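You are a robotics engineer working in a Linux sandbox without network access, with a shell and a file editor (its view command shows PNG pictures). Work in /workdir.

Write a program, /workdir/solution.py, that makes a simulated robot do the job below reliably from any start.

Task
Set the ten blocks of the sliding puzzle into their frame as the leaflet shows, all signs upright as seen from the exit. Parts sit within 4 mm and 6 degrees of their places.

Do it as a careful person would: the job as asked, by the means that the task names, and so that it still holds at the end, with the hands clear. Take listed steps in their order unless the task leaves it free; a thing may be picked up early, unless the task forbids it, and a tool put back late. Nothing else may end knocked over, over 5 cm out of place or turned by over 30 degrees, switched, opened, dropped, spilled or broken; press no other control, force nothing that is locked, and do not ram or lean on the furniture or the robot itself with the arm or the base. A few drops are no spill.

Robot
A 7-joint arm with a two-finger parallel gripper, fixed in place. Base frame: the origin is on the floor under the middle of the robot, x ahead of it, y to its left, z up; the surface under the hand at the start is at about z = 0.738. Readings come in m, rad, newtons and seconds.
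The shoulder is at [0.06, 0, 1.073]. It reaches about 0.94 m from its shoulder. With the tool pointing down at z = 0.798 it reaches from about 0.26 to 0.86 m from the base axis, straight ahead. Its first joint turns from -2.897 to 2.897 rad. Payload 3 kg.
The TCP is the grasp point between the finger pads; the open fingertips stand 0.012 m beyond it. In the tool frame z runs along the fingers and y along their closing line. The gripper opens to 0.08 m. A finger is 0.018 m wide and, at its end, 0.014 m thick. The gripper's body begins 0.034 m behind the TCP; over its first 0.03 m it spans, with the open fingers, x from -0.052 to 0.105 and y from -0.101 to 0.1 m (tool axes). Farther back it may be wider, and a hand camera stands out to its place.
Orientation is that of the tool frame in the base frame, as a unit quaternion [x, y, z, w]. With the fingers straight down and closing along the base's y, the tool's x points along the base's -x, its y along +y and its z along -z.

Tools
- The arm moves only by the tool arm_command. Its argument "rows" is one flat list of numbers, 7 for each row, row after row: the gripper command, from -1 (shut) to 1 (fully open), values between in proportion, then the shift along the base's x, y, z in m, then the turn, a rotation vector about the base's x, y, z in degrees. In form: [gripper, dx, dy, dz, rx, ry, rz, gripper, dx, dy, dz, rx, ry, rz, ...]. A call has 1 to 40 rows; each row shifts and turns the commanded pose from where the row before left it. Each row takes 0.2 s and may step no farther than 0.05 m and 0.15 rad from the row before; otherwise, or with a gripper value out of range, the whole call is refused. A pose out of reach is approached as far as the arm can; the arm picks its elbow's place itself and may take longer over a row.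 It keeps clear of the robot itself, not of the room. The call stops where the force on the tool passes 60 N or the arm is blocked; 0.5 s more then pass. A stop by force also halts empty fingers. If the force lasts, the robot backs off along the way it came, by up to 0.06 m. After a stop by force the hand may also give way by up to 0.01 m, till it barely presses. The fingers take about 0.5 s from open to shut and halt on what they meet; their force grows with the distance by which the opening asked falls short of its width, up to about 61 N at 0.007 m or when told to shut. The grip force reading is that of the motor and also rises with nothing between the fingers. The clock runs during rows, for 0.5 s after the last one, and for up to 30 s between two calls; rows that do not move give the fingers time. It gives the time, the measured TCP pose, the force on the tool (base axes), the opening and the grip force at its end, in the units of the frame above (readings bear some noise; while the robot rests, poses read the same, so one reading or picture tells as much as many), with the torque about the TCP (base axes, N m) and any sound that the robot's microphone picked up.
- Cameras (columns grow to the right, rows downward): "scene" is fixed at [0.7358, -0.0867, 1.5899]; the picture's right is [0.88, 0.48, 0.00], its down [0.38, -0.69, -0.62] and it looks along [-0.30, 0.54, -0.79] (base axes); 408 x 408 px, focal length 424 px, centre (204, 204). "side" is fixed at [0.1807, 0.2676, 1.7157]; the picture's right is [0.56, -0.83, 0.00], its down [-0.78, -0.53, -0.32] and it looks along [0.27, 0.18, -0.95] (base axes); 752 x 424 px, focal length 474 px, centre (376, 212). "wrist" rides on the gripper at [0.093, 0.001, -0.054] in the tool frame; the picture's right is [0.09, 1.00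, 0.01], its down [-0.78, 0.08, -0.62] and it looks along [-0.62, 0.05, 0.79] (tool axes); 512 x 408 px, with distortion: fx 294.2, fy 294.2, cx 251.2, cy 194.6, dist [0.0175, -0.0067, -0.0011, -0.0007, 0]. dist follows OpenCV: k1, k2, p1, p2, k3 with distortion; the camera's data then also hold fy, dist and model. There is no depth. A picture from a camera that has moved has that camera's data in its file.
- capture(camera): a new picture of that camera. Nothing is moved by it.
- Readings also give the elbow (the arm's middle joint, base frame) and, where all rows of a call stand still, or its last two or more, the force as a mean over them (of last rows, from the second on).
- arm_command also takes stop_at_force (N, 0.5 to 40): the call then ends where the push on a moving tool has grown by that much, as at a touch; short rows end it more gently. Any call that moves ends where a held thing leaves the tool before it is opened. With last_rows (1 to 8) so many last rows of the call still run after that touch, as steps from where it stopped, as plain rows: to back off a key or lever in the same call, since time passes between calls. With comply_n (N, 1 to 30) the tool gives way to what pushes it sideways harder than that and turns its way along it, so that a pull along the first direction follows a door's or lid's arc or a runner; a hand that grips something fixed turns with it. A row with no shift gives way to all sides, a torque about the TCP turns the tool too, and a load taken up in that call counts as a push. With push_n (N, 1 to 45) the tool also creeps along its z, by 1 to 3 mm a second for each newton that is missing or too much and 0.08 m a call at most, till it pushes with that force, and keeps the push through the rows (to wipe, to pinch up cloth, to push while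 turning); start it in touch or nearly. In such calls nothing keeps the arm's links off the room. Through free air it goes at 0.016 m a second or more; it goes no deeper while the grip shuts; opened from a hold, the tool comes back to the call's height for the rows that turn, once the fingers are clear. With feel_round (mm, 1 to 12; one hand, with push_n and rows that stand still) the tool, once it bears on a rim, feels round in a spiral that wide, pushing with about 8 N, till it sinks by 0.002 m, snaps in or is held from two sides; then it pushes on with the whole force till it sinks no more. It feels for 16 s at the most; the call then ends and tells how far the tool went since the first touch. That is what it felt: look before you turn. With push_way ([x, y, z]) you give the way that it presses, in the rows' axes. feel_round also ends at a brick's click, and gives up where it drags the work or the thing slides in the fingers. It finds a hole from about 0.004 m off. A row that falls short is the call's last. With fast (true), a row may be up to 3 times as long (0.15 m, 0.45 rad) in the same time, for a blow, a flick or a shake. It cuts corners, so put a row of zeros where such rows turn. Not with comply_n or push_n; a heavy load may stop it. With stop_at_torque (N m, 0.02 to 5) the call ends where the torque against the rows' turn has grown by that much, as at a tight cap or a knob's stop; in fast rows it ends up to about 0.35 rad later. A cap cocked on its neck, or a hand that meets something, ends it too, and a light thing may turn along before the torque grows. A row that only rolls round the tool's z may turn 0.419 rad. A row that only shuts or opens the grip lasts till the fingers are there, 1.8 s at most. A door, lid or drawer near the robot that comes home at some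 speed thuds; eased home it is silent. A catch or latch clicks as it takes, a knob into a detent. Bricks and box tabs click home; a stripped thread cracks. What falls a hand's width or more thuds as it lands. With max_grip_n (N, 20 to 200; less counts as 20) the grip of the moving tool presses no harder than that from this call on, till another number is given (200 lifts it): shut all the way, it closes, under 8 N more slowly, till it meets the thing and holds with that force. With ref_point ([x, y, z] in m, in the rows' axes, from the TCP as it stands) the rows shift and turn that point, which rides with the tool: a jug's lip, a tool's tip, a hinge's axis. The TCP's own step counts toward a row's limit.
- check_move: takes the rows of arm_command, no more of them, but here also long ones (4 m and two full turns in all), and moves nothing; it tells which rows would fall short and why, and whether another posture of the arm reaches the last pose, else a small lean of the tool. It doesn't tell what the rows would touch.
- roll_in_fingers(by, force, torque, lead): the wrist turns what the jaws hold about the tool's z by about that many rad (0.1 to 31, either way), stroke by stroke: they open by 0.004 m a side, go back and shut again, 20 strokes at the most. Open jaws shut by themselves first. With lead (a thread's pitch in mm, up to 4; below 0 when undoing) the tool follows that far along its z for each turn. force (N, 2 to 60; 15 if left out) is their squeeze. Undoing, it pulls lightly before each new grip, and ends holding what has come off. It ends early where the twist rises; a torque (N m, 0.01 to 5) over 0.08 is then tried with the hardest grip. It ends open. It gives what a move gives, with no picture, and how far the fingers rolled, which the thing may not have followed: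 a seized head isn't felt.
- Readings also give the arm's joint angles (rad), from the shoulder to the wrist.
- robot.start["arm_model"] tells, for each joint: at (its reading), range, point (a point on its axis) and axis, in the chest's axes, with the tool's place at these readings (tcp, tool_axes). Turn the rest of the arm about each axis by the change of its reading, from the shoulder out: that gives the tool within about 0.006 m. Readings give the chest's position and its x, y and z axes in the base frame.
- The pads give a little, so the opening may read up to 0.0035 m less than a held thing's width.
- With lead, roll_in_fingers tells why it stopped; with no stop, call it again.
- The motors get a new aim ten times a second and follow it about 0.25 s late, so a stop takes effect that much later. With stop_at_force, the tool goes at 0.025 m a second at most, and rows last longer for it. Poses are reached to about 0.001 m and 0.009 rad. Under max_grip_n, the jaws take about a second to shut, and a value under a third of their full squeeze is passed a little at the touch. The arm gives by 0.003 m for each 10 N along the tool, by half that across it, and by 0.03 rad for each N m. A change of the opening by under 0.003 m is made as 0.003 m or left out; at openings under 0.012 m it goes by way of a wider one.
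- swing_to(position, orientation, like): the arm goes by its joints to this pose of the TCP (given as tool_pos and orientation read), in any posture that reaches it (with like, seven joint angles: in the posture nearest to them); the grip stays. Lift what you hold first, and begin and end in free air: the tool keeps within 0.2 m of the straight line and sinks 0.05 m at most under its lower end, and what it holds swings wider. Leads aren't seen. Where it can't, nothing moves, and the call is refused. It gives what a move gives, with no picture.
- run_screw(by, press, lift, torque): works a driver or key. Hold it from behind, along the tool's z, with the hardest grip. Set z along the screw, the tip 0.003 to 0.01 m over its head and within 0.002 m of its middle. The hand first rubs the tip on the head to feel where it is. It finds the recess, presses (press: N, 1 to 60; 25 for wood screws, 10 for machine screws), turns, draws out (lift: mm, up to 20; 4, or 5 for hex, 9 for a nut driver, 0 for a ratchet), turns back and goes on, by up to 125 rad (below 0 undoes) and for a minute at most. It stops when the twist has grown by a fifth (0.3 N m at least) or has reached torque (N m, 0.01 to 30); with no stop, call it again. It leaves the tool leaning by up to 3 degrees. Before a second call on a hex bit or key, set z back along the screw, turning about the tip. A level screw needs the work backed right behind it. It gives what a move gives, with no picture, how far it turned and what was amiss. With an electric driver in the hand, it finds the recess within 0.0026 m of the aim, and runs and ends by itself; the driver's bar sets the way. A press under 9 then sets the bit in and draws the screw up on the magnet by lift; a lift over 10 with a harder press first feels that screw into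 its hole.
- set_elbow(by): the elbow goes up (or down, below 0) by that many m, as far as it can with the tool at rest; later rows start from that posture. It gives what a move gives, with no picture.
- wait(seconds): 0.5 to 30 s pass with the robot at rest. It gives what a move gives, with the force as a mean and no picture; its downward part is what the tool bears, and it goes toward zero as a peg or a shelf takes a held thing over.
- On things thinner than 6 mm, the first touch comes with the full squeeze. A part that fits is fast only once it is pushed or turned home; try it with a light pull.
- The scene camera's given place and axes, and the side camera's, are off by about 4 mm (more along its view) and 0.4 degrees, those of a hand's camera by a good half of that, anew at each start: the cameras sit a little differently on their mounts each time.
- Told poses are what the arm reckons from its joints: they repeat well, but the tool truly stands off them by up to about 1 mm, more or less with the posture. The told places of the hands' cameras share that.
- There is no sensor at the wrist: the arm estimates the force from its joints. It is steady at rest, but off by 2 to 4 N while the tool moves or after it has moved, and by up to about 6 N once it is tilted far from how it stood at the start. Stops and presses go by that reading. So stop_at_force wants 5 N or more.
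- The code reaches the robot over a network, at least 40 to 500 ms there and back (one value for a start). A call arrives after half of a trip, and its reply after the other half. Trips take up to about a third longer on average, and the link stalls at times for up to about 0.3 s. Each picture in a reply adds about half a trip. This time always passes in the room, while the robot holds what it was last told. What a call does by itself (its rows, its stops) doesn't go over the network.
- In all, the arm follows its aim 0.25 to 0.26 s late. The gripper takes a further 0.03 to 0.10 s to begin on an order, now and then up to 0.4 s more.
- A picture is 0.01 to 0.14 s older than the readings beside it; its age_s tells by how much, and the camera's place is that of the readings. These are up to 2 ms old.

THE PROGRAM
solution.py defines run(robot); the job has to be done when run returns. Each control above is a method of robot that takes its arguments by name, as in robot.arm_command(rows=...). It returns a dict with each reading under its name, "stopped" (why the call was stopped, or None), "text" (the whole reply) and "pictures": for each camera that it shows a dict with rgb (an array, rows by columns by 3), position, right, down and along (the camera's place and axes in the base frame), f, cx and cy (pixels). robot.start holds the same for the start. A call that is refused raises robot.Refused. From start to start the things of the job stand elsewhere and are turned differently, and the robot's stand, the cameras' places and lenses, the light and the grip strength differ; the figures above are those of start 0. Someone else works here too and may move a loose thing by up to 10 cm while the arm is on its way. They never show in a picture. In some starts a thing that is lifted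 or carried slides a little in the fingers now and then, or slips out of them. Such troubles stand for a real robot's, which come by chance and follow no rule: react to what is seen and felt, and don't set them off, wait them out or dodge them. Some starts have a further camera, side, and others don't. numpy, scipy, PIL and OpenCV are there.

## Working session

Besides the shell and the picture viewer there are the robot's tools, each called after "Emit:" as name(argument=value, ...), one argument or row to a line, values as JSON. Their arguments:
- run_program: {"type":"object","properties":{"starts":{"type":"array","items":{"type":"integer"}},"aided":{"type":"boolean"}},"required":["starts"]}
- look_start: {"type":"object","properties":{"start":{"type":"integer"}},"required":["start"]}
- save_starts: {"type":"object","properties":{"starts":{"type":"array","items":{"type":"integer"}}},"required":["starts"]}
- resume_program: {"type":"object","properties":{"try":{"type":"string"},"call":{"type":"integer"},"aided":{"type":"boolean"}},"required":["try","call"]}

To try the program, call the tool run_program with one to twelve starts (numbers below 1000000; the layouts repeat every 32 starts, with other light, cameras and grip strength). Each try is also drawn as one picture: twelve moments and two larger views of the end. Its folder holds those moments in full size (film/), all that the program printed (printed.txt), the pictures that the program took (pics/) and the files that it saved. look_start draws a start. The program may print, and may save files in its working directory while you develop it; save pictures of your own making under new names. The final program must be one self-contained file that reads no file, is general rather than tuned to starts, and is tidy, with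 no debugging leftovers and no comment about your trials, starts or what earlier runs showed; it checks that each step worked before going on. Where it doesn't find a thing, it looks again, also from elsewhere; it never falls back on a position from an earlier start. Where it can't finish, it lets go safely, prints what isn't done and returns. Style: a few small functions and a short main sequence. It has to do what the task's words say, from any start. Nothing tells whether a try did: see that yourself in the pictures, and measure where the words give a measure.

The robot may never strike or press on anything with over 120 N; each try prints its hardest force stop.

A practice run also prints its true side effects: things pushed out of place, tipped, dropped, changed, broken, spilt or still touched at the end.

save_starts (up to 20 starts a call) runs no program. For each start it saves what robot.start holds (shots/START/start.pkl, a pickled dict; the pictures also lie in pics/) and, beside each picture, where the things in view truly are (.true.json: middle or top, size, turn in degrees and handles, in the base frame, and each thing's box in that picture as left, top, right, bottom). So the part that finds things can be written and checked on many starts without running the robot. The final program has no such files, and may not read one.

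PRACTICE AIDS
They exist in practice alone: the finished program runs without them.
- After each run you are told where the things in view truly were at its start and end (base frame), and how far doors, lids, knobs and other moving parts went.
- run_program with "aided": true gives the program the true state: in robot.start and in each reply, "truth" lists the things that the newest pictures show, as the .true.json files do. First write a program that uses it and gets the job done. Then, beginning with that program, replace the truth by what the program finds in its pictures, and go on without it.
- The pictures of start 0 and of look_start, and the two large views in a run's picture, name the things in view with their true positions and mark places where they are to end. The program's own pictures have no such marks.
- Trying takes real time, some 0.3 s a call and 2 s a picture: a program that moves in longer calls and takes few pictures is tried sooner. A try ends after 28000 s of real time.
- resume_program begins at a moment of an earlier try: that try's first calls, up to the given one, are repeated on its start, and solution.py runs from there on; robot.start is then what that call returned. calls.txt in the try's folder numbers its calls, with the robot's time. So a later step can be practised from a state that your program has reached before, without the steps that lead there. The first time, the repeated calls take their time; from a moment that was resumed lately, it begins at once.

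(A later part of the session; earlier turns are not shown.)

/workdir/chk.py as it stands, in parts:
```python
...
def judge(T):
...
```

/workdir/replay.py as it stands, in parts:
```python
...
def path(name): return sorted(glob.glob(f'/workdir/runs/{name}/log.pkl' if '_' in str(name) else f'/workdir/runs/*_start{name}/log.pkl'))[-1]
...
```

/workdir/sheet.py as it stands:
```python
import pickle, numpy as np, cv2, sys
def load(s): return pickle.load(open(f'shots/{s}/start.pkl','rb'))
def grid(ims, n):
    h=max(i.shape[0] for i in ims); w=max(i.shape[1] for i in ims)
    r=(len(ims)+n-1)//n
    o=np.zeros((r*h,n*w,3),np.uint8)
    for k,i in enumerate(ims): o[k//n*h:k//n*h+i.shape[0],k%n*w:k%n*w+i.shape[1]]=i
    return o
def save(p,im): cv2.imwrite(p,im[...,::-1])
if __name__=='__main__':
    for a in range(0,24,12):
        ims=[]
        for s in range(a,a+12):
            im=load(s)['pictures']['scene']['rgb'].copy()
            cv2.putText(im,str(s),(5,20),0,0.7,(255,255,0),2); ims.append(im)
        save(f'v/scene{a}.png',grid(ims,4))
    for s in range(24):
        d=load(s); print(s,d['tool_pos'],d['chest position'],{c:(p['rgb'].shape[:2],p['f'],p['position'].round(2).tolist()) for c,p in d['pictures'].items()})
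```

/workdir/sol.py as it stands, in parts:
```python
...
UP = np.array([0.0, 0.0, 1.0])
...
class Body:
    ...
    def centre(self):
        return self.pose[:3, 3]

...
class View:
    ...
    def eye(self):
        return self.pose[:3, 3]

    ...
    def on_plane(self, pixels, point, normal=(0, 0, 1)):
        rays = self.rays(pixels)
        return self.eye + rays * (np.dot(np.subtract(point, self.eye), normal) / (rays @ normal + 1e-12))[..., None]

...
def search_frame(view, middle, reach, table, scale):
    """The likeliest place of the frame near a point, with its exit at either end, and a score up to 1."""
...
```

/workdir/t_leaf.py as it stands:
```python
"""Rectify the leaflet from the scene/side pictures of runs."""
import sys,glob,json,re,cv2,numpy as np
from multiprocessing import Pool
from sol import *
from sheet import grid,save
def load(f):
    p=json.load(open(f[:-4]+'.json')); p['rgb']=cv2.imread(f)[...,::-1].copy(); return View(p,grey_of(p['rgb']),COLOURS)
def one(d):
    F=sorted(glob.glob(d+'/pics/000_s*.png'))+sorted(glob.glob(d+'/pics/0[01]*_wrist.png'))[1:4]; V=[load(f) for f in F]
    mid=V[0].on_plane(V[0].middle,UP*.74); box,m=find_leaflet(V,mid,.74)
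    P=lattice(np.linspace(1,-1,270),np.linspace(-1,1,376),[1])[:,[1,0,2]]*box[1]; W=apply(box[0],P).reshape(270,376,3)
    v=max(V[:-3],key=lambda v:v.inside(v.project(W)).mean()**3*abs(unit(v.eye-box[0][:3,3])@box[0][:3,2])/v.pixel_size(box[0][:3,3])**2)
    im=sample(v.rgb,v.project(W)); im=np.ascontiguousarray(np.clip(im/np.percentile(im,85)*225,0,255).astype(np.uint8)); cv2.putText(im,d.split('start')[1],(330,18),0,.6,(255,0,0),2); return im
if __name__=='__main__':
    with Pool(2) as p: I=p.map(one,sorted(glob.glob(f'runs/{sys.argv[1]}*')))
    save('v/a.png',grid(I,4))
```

```bash
cd /workdir && cat > ends.txt <<'E'
24 337 565 757 -156 354 527 767 -156 338 565 767 -156 392 545 767 -156 292 560 767 -156 315 509 767 -156 369 595 767 -156 339 596 767 -156 352 634 767 -156 275 599 767 -156 313 586 767 -156
25 517 554 750 -40 544 587 761 -40 517 554 761 -40 474 570 761 -40 580 560 761 -39 543 516 761 -39 512 616 761 -40 511 522 761 -39 515 482 761 -39 488 541 761 -40 447 537 761 -40
26 582 255 756 -97 625 251 766 -97 583 256 766 -96 565 214 766 -97 574 299 766 -96 620 207 766 -97 630 292 766 -96 557 272 766 -97 553 245 766 -97 522 219 766 -96 531 303 766 -97
27 327 454 757 36 299 491 769 37 325 454 769 36 337 518 769 36 263 464 769 36 371 470 769 36 298 416 769 37 356 439 769 37 333 420 769 38 324 379 769 36 397 433 769 37
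28 619 -83 750 4 616 -39 761 4 618 -83 761 4 664 -94 761 4 576 -99 761 4 660 -37 761 4 573 -42 761 4 579 -142 761 4 636 -110 761 4 607 -112 761 5 667 -138 761 4
29 614 121 755 -91 656 120 765 -91 615 122 765 -91 601 80 765 -91 602 163 765 -91 657 161 765 -91 655 78 765 -91 587 135 765 -91 588 108 765 -91 561 164 765 -91 559 81 765 -91
30 552 580 756 43 519 614 767 43 551 580 767 43 527 538 767 43 596 602 767 43 554 646 767 43 486 583 767 43 561 504 767 44 627 567 767 43 563 548 767 43 584 570 767 43
31 420 549 748 -39 447 583 759 -39 420 550 759 -39 414 609 759 -39 445 511 759 -39 377 565 759 -39 481 556 759 -39 418 476 759 -39 350 531 759 -39 391 536 759 -38 414 518 759 -39
E
cat > ends.py <<'E'
import glob,json,numpy as np,chk
for l in open('ends.txt'):
    n,*v=map(int,l.split()); v=np.reshape(v,(11,4))
    T=json.load(open(glob.glob(f'shots/{n%32}/pics/*scene*.true.json')[0])); T=T if isinstance(T,list) else T.get('things',T)
    size=[t for t in T if 'frame' in t['name']][0]['size']
    print(n,chk.judge([dict(name=k,centre=r[:3]/1e3,yaw=r[3],tilt=0,size=size) for k,r in zip(['frame','red','green']+['blue']*4+['yellow']*4,v)]),end='; ')
E
python3 ends.py; export OMP_NUM_THREADS=1; python3 - <<'E'
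import glob,os
from t_leaf import *
for f in sorted(glob.glob('runs/027_start26/pics/0[0-6]*_wrist.png')):
    v=load(f); g,sc=search_frame(v,np.array([.62,.24,0]),.12,.747,.96)
    if sc>.6: print(os.path.basename(f)[:3],g.centre[:2].round(3),'cam z %.2f'%v.eye[2],end='; ')
E
echo; awk '{printf "%s ", substr($4,1,2)}' runs/027_start25/calls.txt | fold -w 300; ls runs/027_start25/pics | grep png | tail -24 | tr '\n' ' '; ls runs/027_start25/film
```

```text
24 OK 1.5mm 0deg; 25 OK 2.3mm 1deg; 26 OK 2.4mm 1deg; 27 OK 2.2mm 2deg; 28 OK 1.8mm 1deg; 29 OK 1.8mm 0deg; 30 OK 2.3mm 1deg; 31 OK 1.6mm 1deg; 000 [0.649 0.237] cam z 1.09; 005 [0.646 0.237] cam z 1.11; 008 [0.643 0.237] cam z 1.11; 012 [0.646 0.234] cam z 1.11; 020 [0.637 0.237] cam z 1.06; 034 [0.643 0.237] cam z 1.07; 038 [0.646 0.234] cam z 0.92; 042 [0.646 0.237] cam z 0.88; 049 [0.58  0.257] cam z 0.92; 052 [0.58  0.254] cam z 0.95; 064 [0.574 0.257] cam z 0.86; 
ca ch ar ca ch ar ca ch ar ca ch ar ca ch ar ca ch ar ca ch ar ca ch ar ca ch ar ca ch ar ca ch ar ca ch ar ca ch ar ca ch ar ca ch ar ar ar ar ch ar ca ar ar ca ar ch ar ca ar ar ar ar ca ch ar ca ar ar ca ar ch ar ca ar ar ar ar ca ch ar ca ar ar ca ar ch ar ca ar ar ar ar ca ch ar ca ar ar ca ar 
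ch ar ca ar ar ar ar ca ch ar ca ar ar ca ar ch ar ca ar ar ar ar ca ch ar ca ar ar ca ar ch ar ca ar ar ar ar ca ch ar ca ar ar ca ar ch ar ca ar ar ar ar ca ch ar ar ca ar ar ar ar ch ar ca ch ar ca ar ar ca ar ch ar ca ar ar ar ar ca ch ar ca ar ar ca ar ch ar ca ar ar ar ar ca ch ar ca ar ar ca 
ar ch ar ca ar ar ar ar ca ch ar ca ar ar ca ar ch ar ca ar ar ar ar ca ch ar ca ch ar ca ar ch ar ar ar ar ar ca ch ar ca ch ar ca ch ar ca ar 190_wrist.png 197_wrist.png 201_wrist.png 204_wrist.png 209_wrist.png 214_wrist.png 217_wrist.png 221_wrist.png 225_wrist.png 230_wrist.png 234_wrist.png 237_wrist.png 241_wrist.png 246_wrist.png 250_wrist.png 253_wrist.png 257_wrist.png 262_wrist.png 266_wrist.png 269_wrist.png 277_wrist.png 281_wrist.png 284_wrist.png 287_wrist.png 00_0s.png
01_20s.png
02_45s.png
03_81s.png
04_106s.png
05_136s.png
06_181s.png
07_238s.png
08_299s.png
09_360s.png
10_454s.png
11_551s.png
```

```bash
cd /workdir && python3 - <<'E'
import glob,cv2,numpy as np,os
from sheet import grid,save
I=[]
def add(f,t):
    im=cv2.resize(cv2.imread(f)[...,::-1],(384,306)); im=np.ascontiguousarray(np.clip(im*(120/np.median(im)),0,255).astype(np.uint8)); cv2.putText(im,t,(5,20),0,.6,(255,255,0),2); I.append(im)
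for n in range(24,32): add(sorted(glob.glob(f'runs/027_start{n}/pics/*_wrist.png'))[-1],str(n))
C=[l.split()[3] for l in open('runs/027_start25/calls.txt')]; s=''.join({'ca':'c','ch':'k','ar':'a'}[c[:2]] for c in C)
i=s.index('kaacaaaak')+3; k=s[:i].count('c'); F=sorted(glob.glob('runs/027_start25/pics/*_wrist.png')); print(i+1,F[k])
for j in (k-1,k,k+1,k+2): add(F[j],'25 '+os.path.basename(F[j])[:3])
save('v/a.png',grid(I,4))
E
```

```text
157 runs/027_start25/pics/190_wrist.png
```

View /workdir/v/a.png

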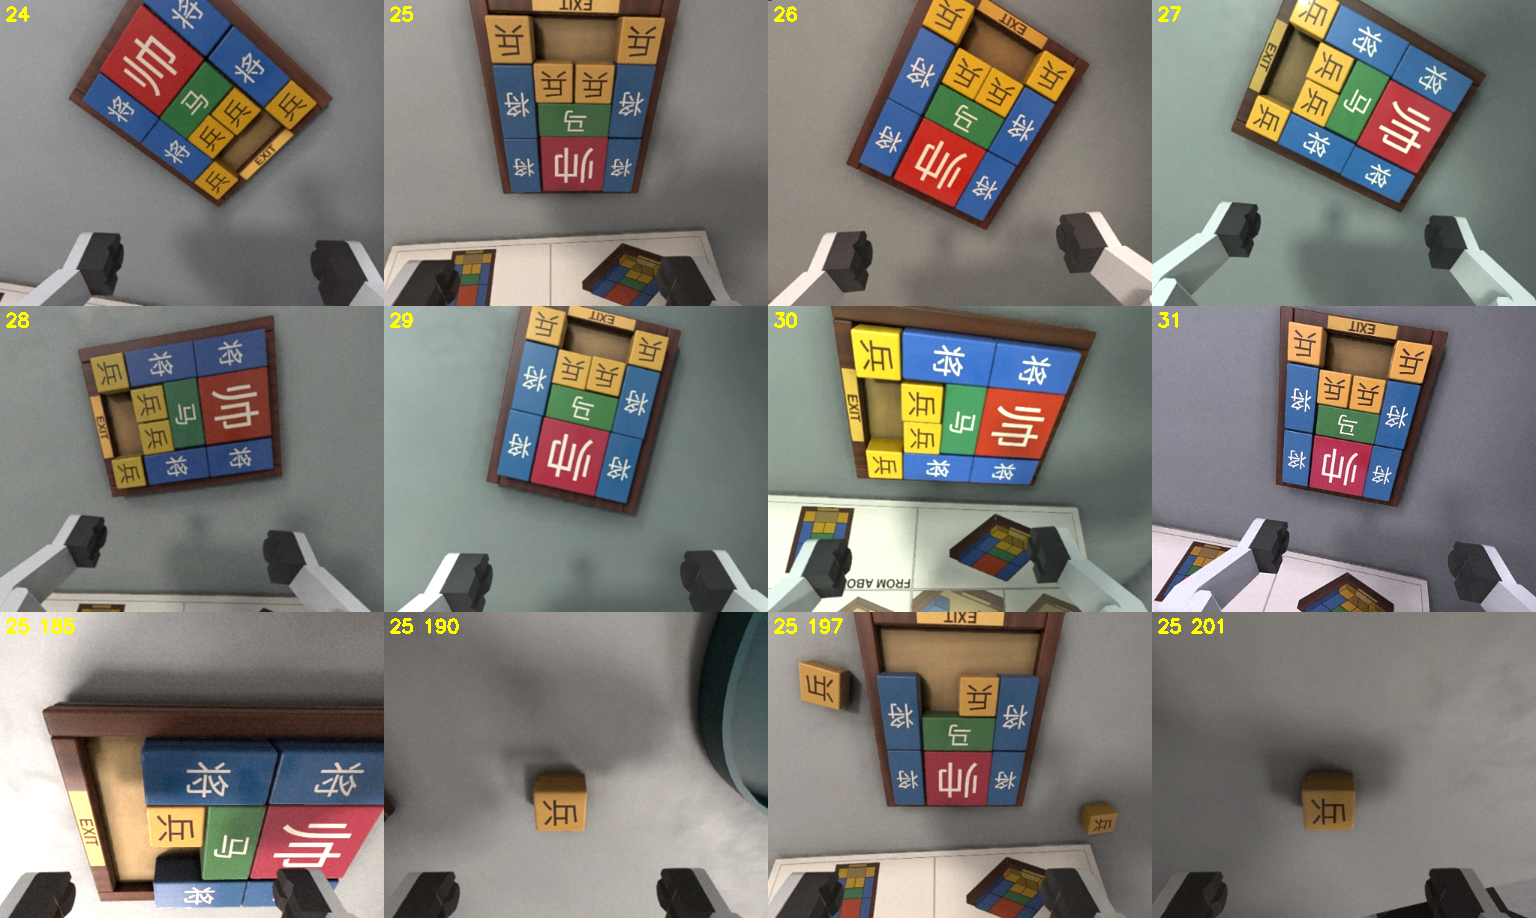

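```bash
cd /workdir && export OMP_NUM_THREADS=1; python3 - <<'E'
from t_leaf import *
for n,p in (('190',(176,203)),('197',(52,75))):
    v=load(f'runs/027_start25/pics/{n}_wrist.png'); print(n,v.on_plane(np.array(p)*v.size/(384,306),UP*.761).round(3))
E
```

```text
190 [0.585 0.366 0.761]
197 [0.579 0.459 0.761]
```

Emit:
run_program(
  starts=[148,149,150,151,152,153,154,155,156,157,158,159],
)

```text
start 148: the program ran to its end; ended at 426 s after 230 calls; force stops 0; side effects: none; picture: runs/029_start148/film.png
truly, at the start (base frame, m): puzzle frame middle [0.338, 0.279, 0.751], turned -40.0 degrees; big red block middle [0.551, 0.409, 0.753], turned 3.0 degrees; wide green block middle [0.715, 0.208, 0.753], turned -47.0 degrees; long blue block middle [0.636, 0.532, 0.753], turned 101.0 degrees; long blue block middle [0.743, 0.27, 0.753], turned -125.0 degrees; long blue block middle [0.576, 0.277, 0.753], turned 11.0 degrees; long blue block middle [0.632, 0.354, 0.753], turned 125.0 degrees; small yellow block middle [0.288, 0.411, 0.753], turned 83.0 degrees; small yellow block middle [0.622, 0.141, 0.753], turned 113.0 degrees; small yellow block middle [0.716, 0.436, 0.753], turned -38.0 degrees; small yellow block middle [0.585, 0.202, 0.753], turned 98.0 degrees
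truly, at the end (base frame, m): puzzle frame middle [0.339, 0.28, 0.751], turned -40.0 degrees; big red block middle [0.368, 0.316, 0.763], turned -40.0 degrees; wide green block middle [0.338, 0.281, 0.763], turned -40.0 degrees; long blue block middle [0.365, 0.239, 0.763], turned -40.0 degrees; long blue block middle [0.293, 0.299, 0.763], turned -40.0 degrees; long blue block middle [0.333, 0.346, 0.763], turned -40.0 degrees; long blue block middle [0.405, 0.286, 0.763], turned -40.0 degrees; small yellow block middle [0.264, 0.263, 0.763], turned -39.0 degrees; small yellow block middle [0.307, 0.268, 0.763], turned -40.0 degrees; small yellow block middle [0.335, 0.203, 0.763], turned -40.0 degrees; small yellow block middle [0.331, 0.247, 0.763], turned -40.0 degrees
Setback: the blue block slipped out of the fingers.
All ten blocks are in their places.

start 149: the program ran to its end; ended at 344 s after 202 calls; force stops 0; side effects: none; picture: runs/029_start149/film.png
truly, at the start (base frame, m): puzzle frame middle [0.507, -0.005, 0.745], turned 84.0 degrees; big red block middle [0.718, 0.101, 0.746], turned -36.0 degrees; wide green block middle [0.775, 0.247, 0.746], turned 125.0 degrees; long blue block middle [0.709, -0.043, 0.746], turned 132.0 degrees; long blue block middle [0.82, 0.081, 0.746], turned 133.0 degrees; long blue block middle [0.752, -0.087, 0.746], turned 153.0 degrees; long blue block middle [0.408, -0.133, 0.746], turned -60.0 degrees; small yellow block middle [0.804, 0.183, 0.746], turned 28.0 degrees; small yellow block middle [0.756, -0.202, 0.746], turned -6.0 degrees; small yellow block middle [0.611, -0.216, 0.746], turned -7.0 degrees; small yellow block middle [0.566, -0.16, 0.746], turned -73.0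 degrees
truly, at the end (base frame, m): puzzle frame middle [0.507, -0.005, 0.745], turned 84.0 degrees; big red block middle [0.46, -0.001, 0.756], turned 84.0 degrees; wide green block middle [0.506, -0.007, 0.756], turned 84.0 degrees; long blue block middle [0.465, 0.047, 0.756], turned 84.0 degrees; long blue block middle [0.526, 0.039, 0.756], turned 84.0 degrees; long blue block middle [0.455, -0.047, 0.756], turned 84.0 degrees; long blue block middle [0.516, -0.054, 0.756], turned 84.0 degrees; small yellow block middle [0.563, -0.059, 0.756], turned 84.0 degrees; small yellow block middle [0.573, 0.035, 0.756], turned 84.0 degrees; small yellow block middle [0.535, -0.025, 0.756], turned 82.0 degrees; small yellow block middle [0.539, 0.006, 0.756], turned 83.0 degrees; small tea glass middle [0.817, -0.254, 0.761], turned -42.0 degrees; drip dish middle [0.663, -0.364, 0.745], turned -83.0 degrees; leaflet middle [0.971, -0.055, 0.862], turned -93.0 degrees; small tea glass middle [0.849, -0.329, 0.761], turned -146.0 degrees
All ten blocks are in their places.

start 150: the program ran to its end; ended at 404 s after 219 calls; force stops 0; side effects: none; picture: runs/029_start150/film.png
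truly, at the start (base frame, m): puzzle frame middle [0.65, -0.008, 0.741], turned -83.0 degrees; big red block middle [0.777, -0.232, 0.742], turned 108.0 degrees; wide green block middle [0.712, 0.261, 0.742], turned -68.0 degrees; long blue block middle [0.667, -0.194, 0.742], turned -50.0 degrees; long blue block middle [0.786, 0.065, 0.742], turned -17.0 degrees; long blue block middle [0.506, 0.075, 0.742], turned 101.0 degrees; long blue block middle [0.529, -0.027, 0.742], turned 14.0 degrees; small yellow block middle [0.747, 0.101, 0.742], turned -90.0 degrees; small yellow block middle [0.559, -0.229, 0.742], turned -98.0 degrees; small yellow block middle [0.803, 0.232, 0.742], turned -59.0 degrees; small yellow block middle [0.504, 0.131, 0.742], turned 0.0 degrees
truly, at the end (base frame, m): puzzle frame middle [0.65, -0.008, 0.741], turned -83.0 degrees; big red block middle [0.691, -0.003, 0.752], turned -83.0 degrees; wide green block middle [0.65, -0.007, 0.752], turned -83.0 degrees; long blue block middle [0.643, -0.052, 0.752], turned -83.0 degrees; long blue block middle [0.687, 0.038, 0.752], turned -83.0 degrees; long blue block middle [0.632, 0.032, 0.752], turned -83.0 degrees; long blue block middle [0.697, -0.045, 0.752], turned -83.0 degrees; small yellow block middle [0.621, 0.002, 0.752], turned -83.0 degrees; small yellow block middle [0.6, -0.057, 0.752], turned -83.0 degrees; small yellow block middle [0.59, 0.026, 0.752], turned -83.0 degrees; small yellow block middle [0.625, -0.026, 0.752], turned -82.0 degrees; leaflet middle [0.949, 0.006, 0.863], turned -91.0 degrees; small tea glass middle [0.817, -0.321, 0.759], turned -45.0 degrees; drip dish middle [0.611, -0.363, 0.743], turned -36.0 degrees; small tea glass middle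 [0.785, -0.394, 0.759], turned -93.0 degrees
Setback: the blue block slipped out of the fingers.
All ten blocks are in their places.

start 151: the program ran to its end; ended at 506 s after 246 calls; force stops 0; side effects: none; picture: runs/029_start151/film.png
truly, at the start (base frame, m): puzzle frame middle [0.527, 0.435, 0.752], turned -21.0 degrees; big red block middle [0.336, 0.396, 0.753], turned -135.0 degrees; wide green block middle [0.618, 0.221, 0.753], turned 80.0 degrees; long blue block middle [0.762, 0.333, 0.753], turned 29.0 degrees; long blue block middle [0.604, 0.332, 0.753], turned -62.0 degrees; long blue block middle [0.552, 0.595, 0.753], turned -172.0 degrees; long blue block middle [0.693, 0.374, 0.753], turned 146.0 degrees; small yellow block middle [0.61, 0.124, 0.753], turned -81.0 degrees; small yellow block middle [0.45, 0.653, 0.753], turned -46.0 degrees; small yellow block middle [0.327, 0.468, 0.753], turned -179.0 degrees; small yellow block middle [0.441, 0.23, 0.753], turned -19.0 degrees; drip dish middle [0.734, 0.146, 0.754], turned -52.0 degrees
truly, at the end (base frame, m): puzzle frame middle [0.527, 0.437, 0.752], turned -21.0 degrees; big red block middle [0.542, 0.475, 0.762], turned -22.0 degrees; wide green block middle [0.526, 0.438, 0.762], turned -21.0 degrees; long blue block middle [0.56, 0.411, 0.762], turned -21.0 degrees; long blue block middle [0.58, 0.46, 0.762], turned -21.0 degrees; long blue block middle [0.485, 0.44, 0.762], turned -21.0 degrees; long blue block middle [0.505, 0.489, 0.762], turned -21.0 degrees; small yellow block middle [0.545, 0.374, 0.762], turned -21.0 degrees; small yellow block middle [0.506, 0.417, 0.762], turned -20.0 degrees; small yellow block middle [0.47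, 0.403, 0.762], turned -21.0 degrees; small yellow block middle [0.531, 0.408, 0.762], turned -20.0 degrees; leaflet middle [0.74, 0.632, 0.871], turned -44.0 degrees; small tea glass middle [0.848, 0.359, 0.771], turned -66.0 degrees; drip dish middle [0.734, 0.146, 0.754], turned -52.0 degrees; small tea glass middle [0.886, 0.277, 0.771], turned -44.0 degrees
Setback: the blue block slipped out of the fingers.
Setback: the yellow block slipped out of the fingers.
All ten blocks are in their places.

start 152: the program ran to its end; ended at 391 s after 210 calls; force stops 0; side effects: none; picture: runs/029_start152/film.png
truly, at the start (base frame, m): puzzle frame middle [0.337, 0.566, 0.757], turned -156.0 degrees; big red block middle [0.639, 0.491, 0.758], turned 41.0 degrees; wide green block middle [0.267, 0.76, 0.758], turned 143.0 degrees; long blue block middle [0.46, 0.642, 0.758], turned -83.0 degrees; long blue block middle [0.555, 0.332, 0.758], turned 42.0 degrees; long blue block middle [0.509, 0.546, 0.758], turned -46.0 degrees; long blue block middle [0.395, 0.697, 0.758], turned -157.0 degrees; small yellow block middle [0.552, 0.423, 0.758], turned -16.0 degrees; small yellow block middle [0.283, 0.39, 0.758], turned -176.0 degrees; small yellow block middle [0.654, 0.58, 0.758], turned -60.0 degrees; small yellow block middle [0.229, 0.667, 0.758], turned -59.0 degrees; room door lever middle [-0.237, 0.421, 1.029], turned to -0.0 degrees (shut 0.0, open 40.0)
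truly, at the end (base frame, m): puzzle frame middle [0.336, 0.565, 0.757], turned -156.0 degrees; big red block middle [0.353, 0.527, 0.767], turned -156.0 degrees; wide green block middle [0.337, 0.566, 0.767], turned -155.0 degrees; long blue block middle [0.392, 0.545, 0.767], turned -156.0 degrees; long blue block middle [0.292, 0.56, 0.767], turned -156.0 degrees; long blue block middle [0.315, 0.509, 0.767], turned -156.0 degrees; long blue block middle [0.369, 0.596, 0.767], turned -156.0 degrees; small yellow block middle [0.312, 0.584, 0.767], turned -155.0 degrees; small yellow block middle [0.352, 0.634, 0.767], turned -156.0 degrees; small yellow block middle [0.275, 0.598, 0.767], turned -156.0 degrees; small yellow block middle [0.339, 0.597, 0.767], turned -155.0 degrees; leaflet middle [0.642, 0.781, 0.873], turned -37.0 degrees; small tea glass middle [0.74, 0.517, 0.775], turned -17.0 degrees
truly, parts that move: room door lever turns from 0 (shut) to 40 (open) degrees: -0 at the start, -0 to -0 on the way, -0 at the end
All ten blocks are in their places.

start 153: the program ran to its end; ended at 563 s after 290 calls; force stops 0; side effects: none; picture: runs/029_start153/film.png
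truly, at the start (base frame, m): puzzle frame middle [0.517, 0.554, 0.75], turned -40.0 degrees; big red block middle [0.295, 0.622, 0.751], turned 168.0 degrees; wide green block middle [0.418, 0.354, 0.751], turned -60.0 degrees; long blue block middle [0.454, 0.678, 0.751], turned -88.0 degrees; long blue block middle [0.392, 0.477, 0.751], turned -89.0 degrees; long blue block middle [0.722, 0.527, 0.751], turned -89.0 degrees; long blue block middle [0.647, 0.423, 0.751], turned -160.0 degrees; small yellow block middle [0.264, 0.413, 0.751], turned -151.0 degrees; small yellow block middle [0.46, 0.742, 0.751], turned 60.0 degrees; small yellow block middle [0.385, 0.619, 0.751], turned 74.0 degrees; small yellow block middle [0.587, 0.369, 0.751], turned -143.0 degrees
truly, at the end (base frame, m): puzzle frame middle [0.519, 0.555, 0.75], turned -39.0 degrees; big red block middle [0.547, 0.589, 0.761], turned -39.0 degrees; wide green block middle [0.518, 0.556, 0.761], turned -39.0 degrees; long blue block middle [0.476, 0.572, 0.761], turned -39.0 degrees; long blue block middle [0.513, 0.616, 0.761], turned -40.0 degrees; long blue block middle [0.544, 0.517, 0.761], turned -39.0 degrees; long blue block middle [0.581, 0.561, 0.761], turned -39.0 degrees; small yellow block middle [0.448, 0.538, 0.761], turned -39.0 degrees; small yellow block middle [0.517, 0.483, 0.761], turned -39.0 degrees; small yellow block middle [0.489, 0.542, 0.761], turned -39.0 degrees; small yellow block middle [0.512, 0.524, 0.761], turned -39.0 degrees; leaflet middle [0.697, 0.741, 0.866], turned -36.0 degrees; small tea glass middle [0.841, 0.494, 0.77], turned 4.0 degrees; drip dish middle [0.75, 0.288, 0.751], turned -11.0 degrees; small tea glass middle [0.885, 0.415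, 0.77], turned -38.0 degrees
Setback: the blue block slipped out of the fingers.
Setback: the yellow block slipped out of the fingers.
Setback: the yellow block slipped out of the fingers.
All ten blocks are in their places.

start 154: the program ran to its end; ended at 1086 s after 587 calls; force stops 0; side effects: none; picture: runs/029_start154/film.png
truly, at the start (base frame, m): puzzle frame middle [0.643, 0.235, 0.756], turned -94.0 degrees; big red block middle [0.435, 0.252, 0.757], turned -89.0 degrees; wide green block middle [0.582, 0.502, 0.757], turned 128.0 degrees; long blue block middle [0.709, 0.532, 0.757], turned -100.0 degrees; long blue block middle [0.575, 0.365, 0.757], turned 22.0 degrees; long blue block middle [0.536, 0.029, 0.757], turned 113.0 degrees; long blue block middle [0.691, 0.07, 0.757], turned -138.0 degrees; small yellow block middle [0.407, 0.419, 0.757], turned -144.0 degrees; small yellow block middle [0.513, 0.086, 0.757], turned -59.0 degrees; small yellow block middle [0.783, 0.277, 0.757], turned 102.0 degrees; small yellow block middle [0.465, 0.144, 0.757], turned 163.0 degrees
truly, at the end (base frame, m): puzzle frame middle [0.576, 0.226, 0.756], turned -107.0 degrees; big red block middle [0.617, 0.214, 0.766], turned -107.0 degrees; wide green block middle [0.577, 0.226, 0.766], turned -107.0 degrees; long blue block middle [0.551, 0.19, 0.766], turned -107.0 degrees; long blue block middle [0.63, 0.254, 0.766], turned -107.0 degrees; long blue block middle [0.604, 0.173, 0.766], turned -107.0 degrees; long blue block middle [0.576, 0.271, 0.766], turned -107.0 degrees; small yellow block middle [0.553, 0.249, 0.766], turned -108.0 degrees; small yellow block middle [0.544, 0.221, 0.766], turned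 -107.0 degrees; small yellow block middle [0.511, 0.202, 0.766], turned -108.0 degrees; small yellow block middle [0.535, 0.284, 0.766], turned -106.0 degrees; leaflet middle [0.922, 0.292, 0.87], turned -86.0 degrees; small tea glass middle [0.831, 0.015, 0.776], turned -78.0 degrees; small tea glass middle [0.775, -0.065, 0.776], turned -105.0 degrees; drip dish middle [0.629, -0.122, 0.756], turned -51.0 degrees; small tea glass middle [0.78, -0.136, 0.776], turned -48.0 degrees
truly, parts that move: room door lever turns from 0 (shut) to 40 (open) degrees: -0 at the start, -0 to -0 on the way, -0 at the end
Setback: the blue block slipped out of the fingers.
Setback: the blue block is not where it was.
Setback: the blue block is not where it was.
Setback: the blue block is not where it was.
Setback: the yellow block slipped out of the fingers.
All ten blocks are in their places.

start 155: the program ran to its end; ended at 550 s after 288 calls; force stops 0; side effects: none; picture: runs/029_start155/film.png
truly, at the start (base frame, m): puzzle frame middle [0.326, 0.453, 0.757], turned 36.0 degrees; big red block middle [0.169, 0.616, 0.758], turned -95.0 degrees; wide green block middle [0.469, 0.646, 0.758], turned 173.0 degrees; long blue block middle [0.341, 0.627, 0.758], turned 134.0 degrees; long blue block middle [0.504, 0.432, 0.758], turned 22.0 degrees; long blue block middle [0.351, 0.818, 0.758], turned 144.0 degrees; long blue block middle [0.339, 0.703, 0.758], turned -153.0 degrees; small yellow block middle [0.406, 0.607, 0.758], turned -126.0 degrees; small yellow block middle [0.615, 0.522, 0.758], turned 89.0 degrees; small yellow block middle [0.425, 0.367, 0.758], turned 47.0 degrees; small yellow block middle [0.463, 0.279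, 0.758], turned 130.0 degrees
truly, at the end (base frame, m): puzzle frame middle [0.325, 0.456, 0.757], turned 36.0 degrees; big red block middle [0.298, 0.493, 0.769], turned 36.0 degrees; wide green block middle [0.324, 0.456, 0.769], turned 36.0 degrees; long blue block middle [0.335, 0.52, 0.769], turned 36.0 degrees; long blue block middle [0.262, 0.467, 0.769], turned 36.0 degrees; long blue block middle [0.37, 0.472, 0.769], turned 36.0 degrees; long blue block middle [0.296, 0.418, 0.769], turned 36.0 degrees; small yellow block middle [0.33, 0.424, 0.769], turned 37.0 degrees; small yellow block middle [0.397, 0.435, 0.769], turned 37.0 degrees; small yellow block middle [0.355, 0.442, 0.769], turned 36.0 degrees; small yellow block middle [0.322, 0.382, 0.769], turned 36.0 degrees; leaflet middle [0.554, 0.832, 0.881], turned -43.0 degrees; small tea glass middle [0.727, 0.526, 0.776], turned -42.0 degrees; drip dish middle [0.651, 0.275, 0.758], turned -49.0 degrees; small tea glass middle [0.739, 0.452, 0.776], turned -49.0 degrees
Setback: the yellow block slipped out of the fingers.
All ten blocks are in their places.

start 156: the program ran to its end; ended at 448 s after 217 calls; force stops 0; side effects: none; picture: runs/029_start156/film.png
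truly, at the start (base frame, m): puzzle frame middle [0.619, -0.085, 0.75], turned 4.0 degrees; big red block middle [0.59, 0.21, 0.751], turned -132.0 degrees; wide green block middle [0.758, 0.051, 0.751], turned 88.0 degrees; long blue block middle [0.414, -0.121, 0.751], turned -176.0 degrees; long blue block middle [0.749, -0.113, 0.751], turned -117.0 degrees; long blue block middle [0.628, -0.297, 0.751], turned 88.0 degrees; long blue block middle [0.537, -0.29, 0.751], turned -52.0 degrees; small yellow block middle [0.567, 0.135, 0.751], turned -23.0 degrees; small yellow block middle [0.539, -0.207, 0.751], turned 21.0 degrees; small yellow block middle [0.697, 0.099, 0.751], turned 169.0 degrees; small yellow block middle [0.571, -0.361, 0.751], turned 88.0 degrees; drip dish middle [0.594, -0.496, 0.752], turned -92.0 degrees
truly, at the end (base frame, m): puzzle frame middle [0.619, -0.084, 0.75], turned 4.0 degrees; big red block middle [0.617, -0.04, 0.761], turned 3.0 degrees; wide green block middle [0.618, -0.084, 0.761], turned 4.0 degrees; long blue block middle [0.664, -0.094, 0.761], turned 4.0 degrees; long blue block middle [0.576, -0.1, 0.761], turned 4.0 degrees; long blue block middle [0.574, -0.043, 0.761], turned 4.0 degrees; long blue block middle [0.66, -0.038, 0.761], turned 4.0 degrees; small yellow block middle [0.636, -0.112, 0.761], turned 4.0 degrees; small yellow block middle [0.58, -0.143, 0.761], turned 4.0 degrees; small yellow block middle [0.607, -0.113, 0.761], turned 5.0 degrees; small yellow block middle [0.667, -0.139, 0.761], turned 4.0 degrees; leaflet middle [0.915, -0.108, 0.864], turned -94.0 degrees; small tea glass middle [0.807, -0.442, 0.769], turned -83.0 degrees; small tea glass middle [0.734, -0.485, 0.769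], turned -93.0 degrees; drip dish middle [0.594, -0.496, 0.752], turned -92.0 degrees
truly, parts that move: room door lever turns from 0 (shut) to 40 (open) degrees: -0 at the start, -0 to -0 on the way, -0 at the end
All ten blocks are in their places.

start 157: the program ran to its end; ended at 608 s after 283 calls; force stops 0; side effects: none; picture: runs/029_start157/film.png
truly, at the start (base frame, m): puzzle frame middle [0.611, 0.12, 0.755], turned -91.0 degrees; big red block middle [0.78, 0.125, 0.756], turned 78.0 degrees; wide green block middle [0.521, 0.225, 0.756], turned 170.0 degrees; long blue block middle [0.421, 0.192, 0.756], turned -4.0 degrees; long blue block middle [0.687, 0.311, 0.756], turned 129.0 degrees; long blue block middle [0.696, -0.059, 0.756], turned -68.0 degrees; long blue block middle [0.595, -0.008, 0.756], turned 46.0 degrees; small yellow block middle [0.591, 0.278, 0.756], turned 125.0 degrees; small yellow block middle [0.471, 0.037, 0.756], turned -151.0 degrees; small yellow block middle [0.458, -0.034, 0.756], turned -178.0 degrees; small yellow block middle [0.628, -0.135, 0.756], turned -12.0 degrees; drip dish middle [0.63, -0.284, 0.756], turned -82.0 degrees; small tea glass middle [0.786, -0.243, 0.774], turned -66.0 degrees
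truly, at the end (base frame, m): puzzle frame middle [0.612, 0.119, 0.755], turned -90.0 degrees; big red block middle [0.654, 0.12, 0.765], turned -91.0 degrees; wide green block middle [0.612, 0.119, 0.765], turned -90.0 degrees; long blue block middle [0.6, 0.077, 0.765], turned -90.0 degrees; long blue block middle [0.654, 0.077, 0.765], turned -90.0 degrees; long blue block middle [0.655, 0.161, 0.765], turned -90.0 degrees; long blue block middle [0.6, 0.161, 0.765], turned -90.0 degrees; small yellow block middle [0.585, 0.133, 0.765], turned -89.0 degrees; small yellow block middle [0.559, 0.161, 0.765], turned -90.0 degrees; small yellow block middle [0.585, 0.105, 0.765], turned -90.0 degrees; small yellow block middle [0.558, 0.077, 0.765], turned -90.0 degrees; leaflet middle [0.933, 0.132, 0.876], turned -85.0 degrees; small tea glass middle [0.852, -0.172, 0.774], turned -82.0 degrees; small tea glass middle [0.786, -0.243, 0.774], turned -66.0 degrees; drip dish middle [0.63, -0.284, 0.756], turned -82.0 degrees
Setback: the blue block is not where it was.
Setback: the yellow block slipped out of the fingers.
All ten blocks are in their places.

start 158: the program ran to its end; ended at 525 s after 245 calls; force stops 0; side effects: none; picture: runs/029_start158/film.png
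truly, at the start (base frame, m): puzzle frame middle [0.554, 0.578, 0.756], turned 43.0 degrees; big red block middle [0.317, 0.747, 0.757], turned 84.0 degrees; wide green block middle [0.367, 0.369, 0.757], turned 144.0 degrees; long blue block middle [0.593, 0.331, 0.757], turned 163.0 degrees; long blue block middle [0.374, 0.643, 0.757], turned -81.0 degrees; long blue block middle [0.439, 0.425, 0.757], turned -36.0 degrees; long blue block middle [0.641, 0.438, 0.757], turned 26.0 degrees; small yellow block middle [0.527, 0.413, 0.757], turned 77.0 degrees; small yellow block middle [0.318, 0.447, 0.757], turned 153.0 degrees; small yellow block middle [0.257, 0.624, 0.757], turned -20.0 degrees; small yellow block middle [0.381, 0.536, 0.757], turned -30.0 degrees
truly, at the end (base frame, m): puzzle frame middle [0.551, 0.577, 0.756], turned 43.0 degrees; big red block middle [0.518, 0.611, 0.767], turned 43.0 degrees; wide green block middle [0.55, 0.577, 0.767], turned 43.0 degrees; long blue block middle [0.526, 0.535, 0.767], turned 43.0 degrees; long blue block middle [0.596, 0.598, 0.767], turned 43.0 degrees; long blue block middle [0.554, 0.643, 0.767], turned 43.0 degrees; long blue block middle [0.484, 0.58, 0.767], turned 43.0 degrees; small yellow block middle [0.558, 0.5, 0.767], turned 43.0 degrees; small yellow block middle [0.628, 0.562, 0.767], turned 43.0 degrees; small yellow block middle [0.561, 0.544, 0.767], turned 45.0 degrees; small yellow block middle [0.583, 0.565, 0.767], turned 43.0 degrees; leaflet middle [0.729, 0.7, 0.873], turned -48.0 degrees; small tea glass middle [0.777, 0.392, 0.773], turned -20.0 degrees; small tea glass middle [0.846, 0.321, 0.773], turned -40.0 degrees; drip dish middle [0.69, 0.199, 0.755], turned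 -84.0 degrees
Setback: the blue block slipped out of the fingers.
Setback: the blue block slipped out of the fingers.
All ten blocks are in their places.

start 159: the program ran to its end; ended at 408 s after 218 calls; force stops 0; side effects: none; picture: runs/029_start159/film.png
truly, at the start (base frame, m): puzzle frame middle [0.419, 0.549, 0.748], turned -39.0 degrees; big red block middle [0.282, 0.598, 0.749], turned -68.0 degrees; wide green block middle [0.21, 0.442, 0.749], turned -108.0 degrees; long blue block middle [0.323, 0.425, 0.749], turned -117.0 degrees; long blue block middle [0.345, 0.783, 0.749], turned -147.0 degrees; long blue block middle [0.432, 0.726, 0.749], turned -89.0 degrees; long blue block middle [0.654, 0.497, 0.749], turned 153.0 degrees; small yellow block middle [0.294, 0.76, 0.749], turned -155.0 degrees; small yellow block middle [0.558, 0.588, 0.749], turned -95.0 degrees; small yellow block middle [0.254, 0.382, 0.749], turned -165.0 degrees; small yellow block middle [0.56, 0.316, 0.749], turned -166.0 degrees
truly, at the end (base frame, m): puzzle frame middle [0.419, 0.549, 0.748], turned -39.0 degrees; big red block middle [0.446, 0.583, 0.759], turned -39.0 degrees; wide green block middle [0.419, 0.551, 0.759], turned -39.0 degrees; long blue block middle [0.413, 0.609, 0.759], turned -39.0 degrees; long blue block middle [0.444, 0.511, 0.759], turned -38.0 degrees; long blue block middle [0.376, 0.566, 0.759], turned -39.0 degrees; long blue block middle [0.48, 0.555, 0.759], turned -39.0 degrees; small yellow block middle [0.417, 0.478, 0.759], turned -38.0 degrees; small yellow block middle [0.349, 0.531, 0.759], turned -39.0 degrees; small yellow block middle [0.39, 0.536, 0.759], turned -38.0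 degrees; small yellow block middle [0.412, 0.517, 0.759], turned -39.0 degrees; leaflet middle [0.64, 0.73, 0.862], turned -39.0 degrees; small tea glass middle [0.719, 0.47, 0.767], turned 10.0 degrees; drip dish middle [0.684, 0.269, 0.75], turned -66.0 degrees; small tea glass middle [0.831, 0.419, 0.767], turned -57.0 degrees
All ten blocks are in their places.
```

```bash
cd /workdir && cat ends.py && tail -n 12 ends.txt
```

```text
import glob,json,numpy as np,chk
for l in open('ends.txt'):
    n,*v=map(int,l.split()); v=np.reshape(v,(11,4))
    T=json.load(open(glob.glob(f'shots/{n%32}/pics/*scene*.true.json')[0])); T=T if isinstance(T,list) else T.get('things',T)
    size=[t for t in T if 'frame' in t['name']][0]['size']
    print(n,chk.judge([dict(name=k,centre=r[:3]/1e3,yaw=r[3],tilt=0,size=size) for k,r in zip(['frame','red','green']+['blue']*4+['yellow']*4,v)]),end='; ')
24 337 565 757 -156 354 527 767 -156 338 565 767 -156 392 545 767 -156 292 560 767 -156 315 509 767 -156 369 595 767 -156 339 596 767 -156 352 634 767 -156 275 599 767 -156 313 586 767 -156
25 517 554 750 -40 544 587 761 -40 517 554 761 -40 474 570 761 -40 580 560 761 -39 543 516 761 -39 512 616 761 -40 511 522 761 -39 515 482 761 -39 488 541 761 -40 447 537 761 -40
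26 582 255 756 -97 625 251 766 -97 583 256 766 -96 565 214 766 -97 574 299 766 -96 620 207 766 -97 630 292 766 -96 557 272 766 -97 553 245 766 -97 522 219 766 -96 531 303 766 -97
27 327 454 757 36 299 491 769 37 325 454 769 36 337 518 769 36 263 464 769 36 371 470 769 36 298 416 769 37 356 439 769 37 333 420 769 38 324 379 769 36 397 433 769 37
28 619 -83 750 4 616 -39 761 4 618 -83 761 4 664 -94 761 4 576 -99 761 4 660 -37 761 4 573 -42 761 4 579 -142 761 4 636 -110 761 4 607 -112 761 5 667 -138 761 4
29 614 121 755 -91 656 120 765 -91 615 122 765 -91 601 80 765 -91 602 163 765 -91 657 161 765 -91 655 78 765 -91 587 135 765 -91 588 108 765 -91 561 164 765 -91 559 81 765 -91
30 552 580 756 43 519 614 767 43 551 580 767 43 527 538 767 43 596 602 767 43 554 646 767 43 486 583 767 43 561 504 767 44 627 567 767 43 563 548 767 43 584 570 767 43
31 420 549 748 -39 447 583 759 -39 420 550 759 -39 414 609 759 -39 445 511 759 -39 377 565 759 -39 481 556 759 -39 418 476 759 -39 350 531 759 -39 391 536 759 -38 414 518 759 -39
```

```bash
cd /workdir && ls && ls runs | tail -n 30 && wc -l solution.py && cat t_leaf.py
```

```text
build.py
cache.py
cal.pkl
chk.py
collect1.py
collect_tail.py
dev_tail.py
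draw.py
ed.py
ends.py
ends.txt
final.sh
fitglyph.py
geo.py
glyphs.pkl
glyphs0.pkl
mk.sh
offl.py
pics
rd.py
replay.py
room.pkl
runs
scenes
sheet.py
shots
show.py
show_s.py
sol.py
sol018.py
sol_cur.py
solution.py
src
start0
stress016.py
stress_tail.py
t_16.py
t_34.py
t_bias.py
t_cal.py
t_dist.py
t_dump.py
t_first.py
t_flat.py
t_flat2.py
t_frame.py
t_lag.py
t_lag2.py
t_leaf.py
t_marks.py
t_mc.py
t_notice.py
t_rec.py
t_rec2.py
t_room.py
t_room2.py
t_s.py
t_slot.py
t_trk.py
t_tum.py
t_tumv.py
t_why.py
tr.py
v
026_start138
026_start139
026_start140
026_start141
026_start142
026_start143
026_start144
026_start145
026_start146
026_start147
027_start24
027_start25
027_start26
027_start27
027_start28
027_start29
027_start30
027_start31
029_start148
029_start149
029_start150
029_start151
029_start152
029_start153
029_start154
029_start155
029_start156
029_start157
029_start158
029_start159
2049 solution.py
"""Rectify the leaflet from the scene/side pictures of runs."""
import sys,glob,json,re,cv2,numpy as np
from multiprocessing import Pool
from sol import *
from sheet import grid,save
def load(f):
    p=json.load(open(f[:-4]+'.json')); p['rgb']=cv2.imread(f)[...,::-1].copy(); return View(p,grey_of(p['rgb']),COLOURS)
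def one(d):
    F=sorted(glob.glob(d+'/pics/000_s*.png'))+sorted(glob.glob(d+'/pics/0[01]*_wrist.png'))[1:4]; V=[load(f) for f in F]
    mid=V[0].on_plane(V[0].middle,UP*.74); box,m=find_leaflet(V,mid,.74)
    P=lattice(np.linspace(1,-1,270),np.linspace(-1,1,376),[1])[:,[1,0,2]]*box[1]; W=apply(box[0],P).reshape(270,376,3)
    v=max(V[:-3],key=lambda v:v.inside(v.project(W)).mean()**3*abs(unit(v.eye-box[0][:3,3])@box[0][:3,2])/v.pixel_size(box[0][:3,3])**2)
    im=sample(v.rgb,v.project(W)); im=np.ascontiguousarray(np.clip(im/np.percentile(im,85)*225,0,255).astype(np.uint8)); cv2.putText(im,d.split('start')[1],(330,18),0,.6,(255,0,0),2); return im
if __name__=='__main__':
    with Pool(2) as p: I=p.map(one,sorted(glob.glob(f'runs/{sys.argv[1]}*')))
    save('v/a.png',grid(I,4))
```

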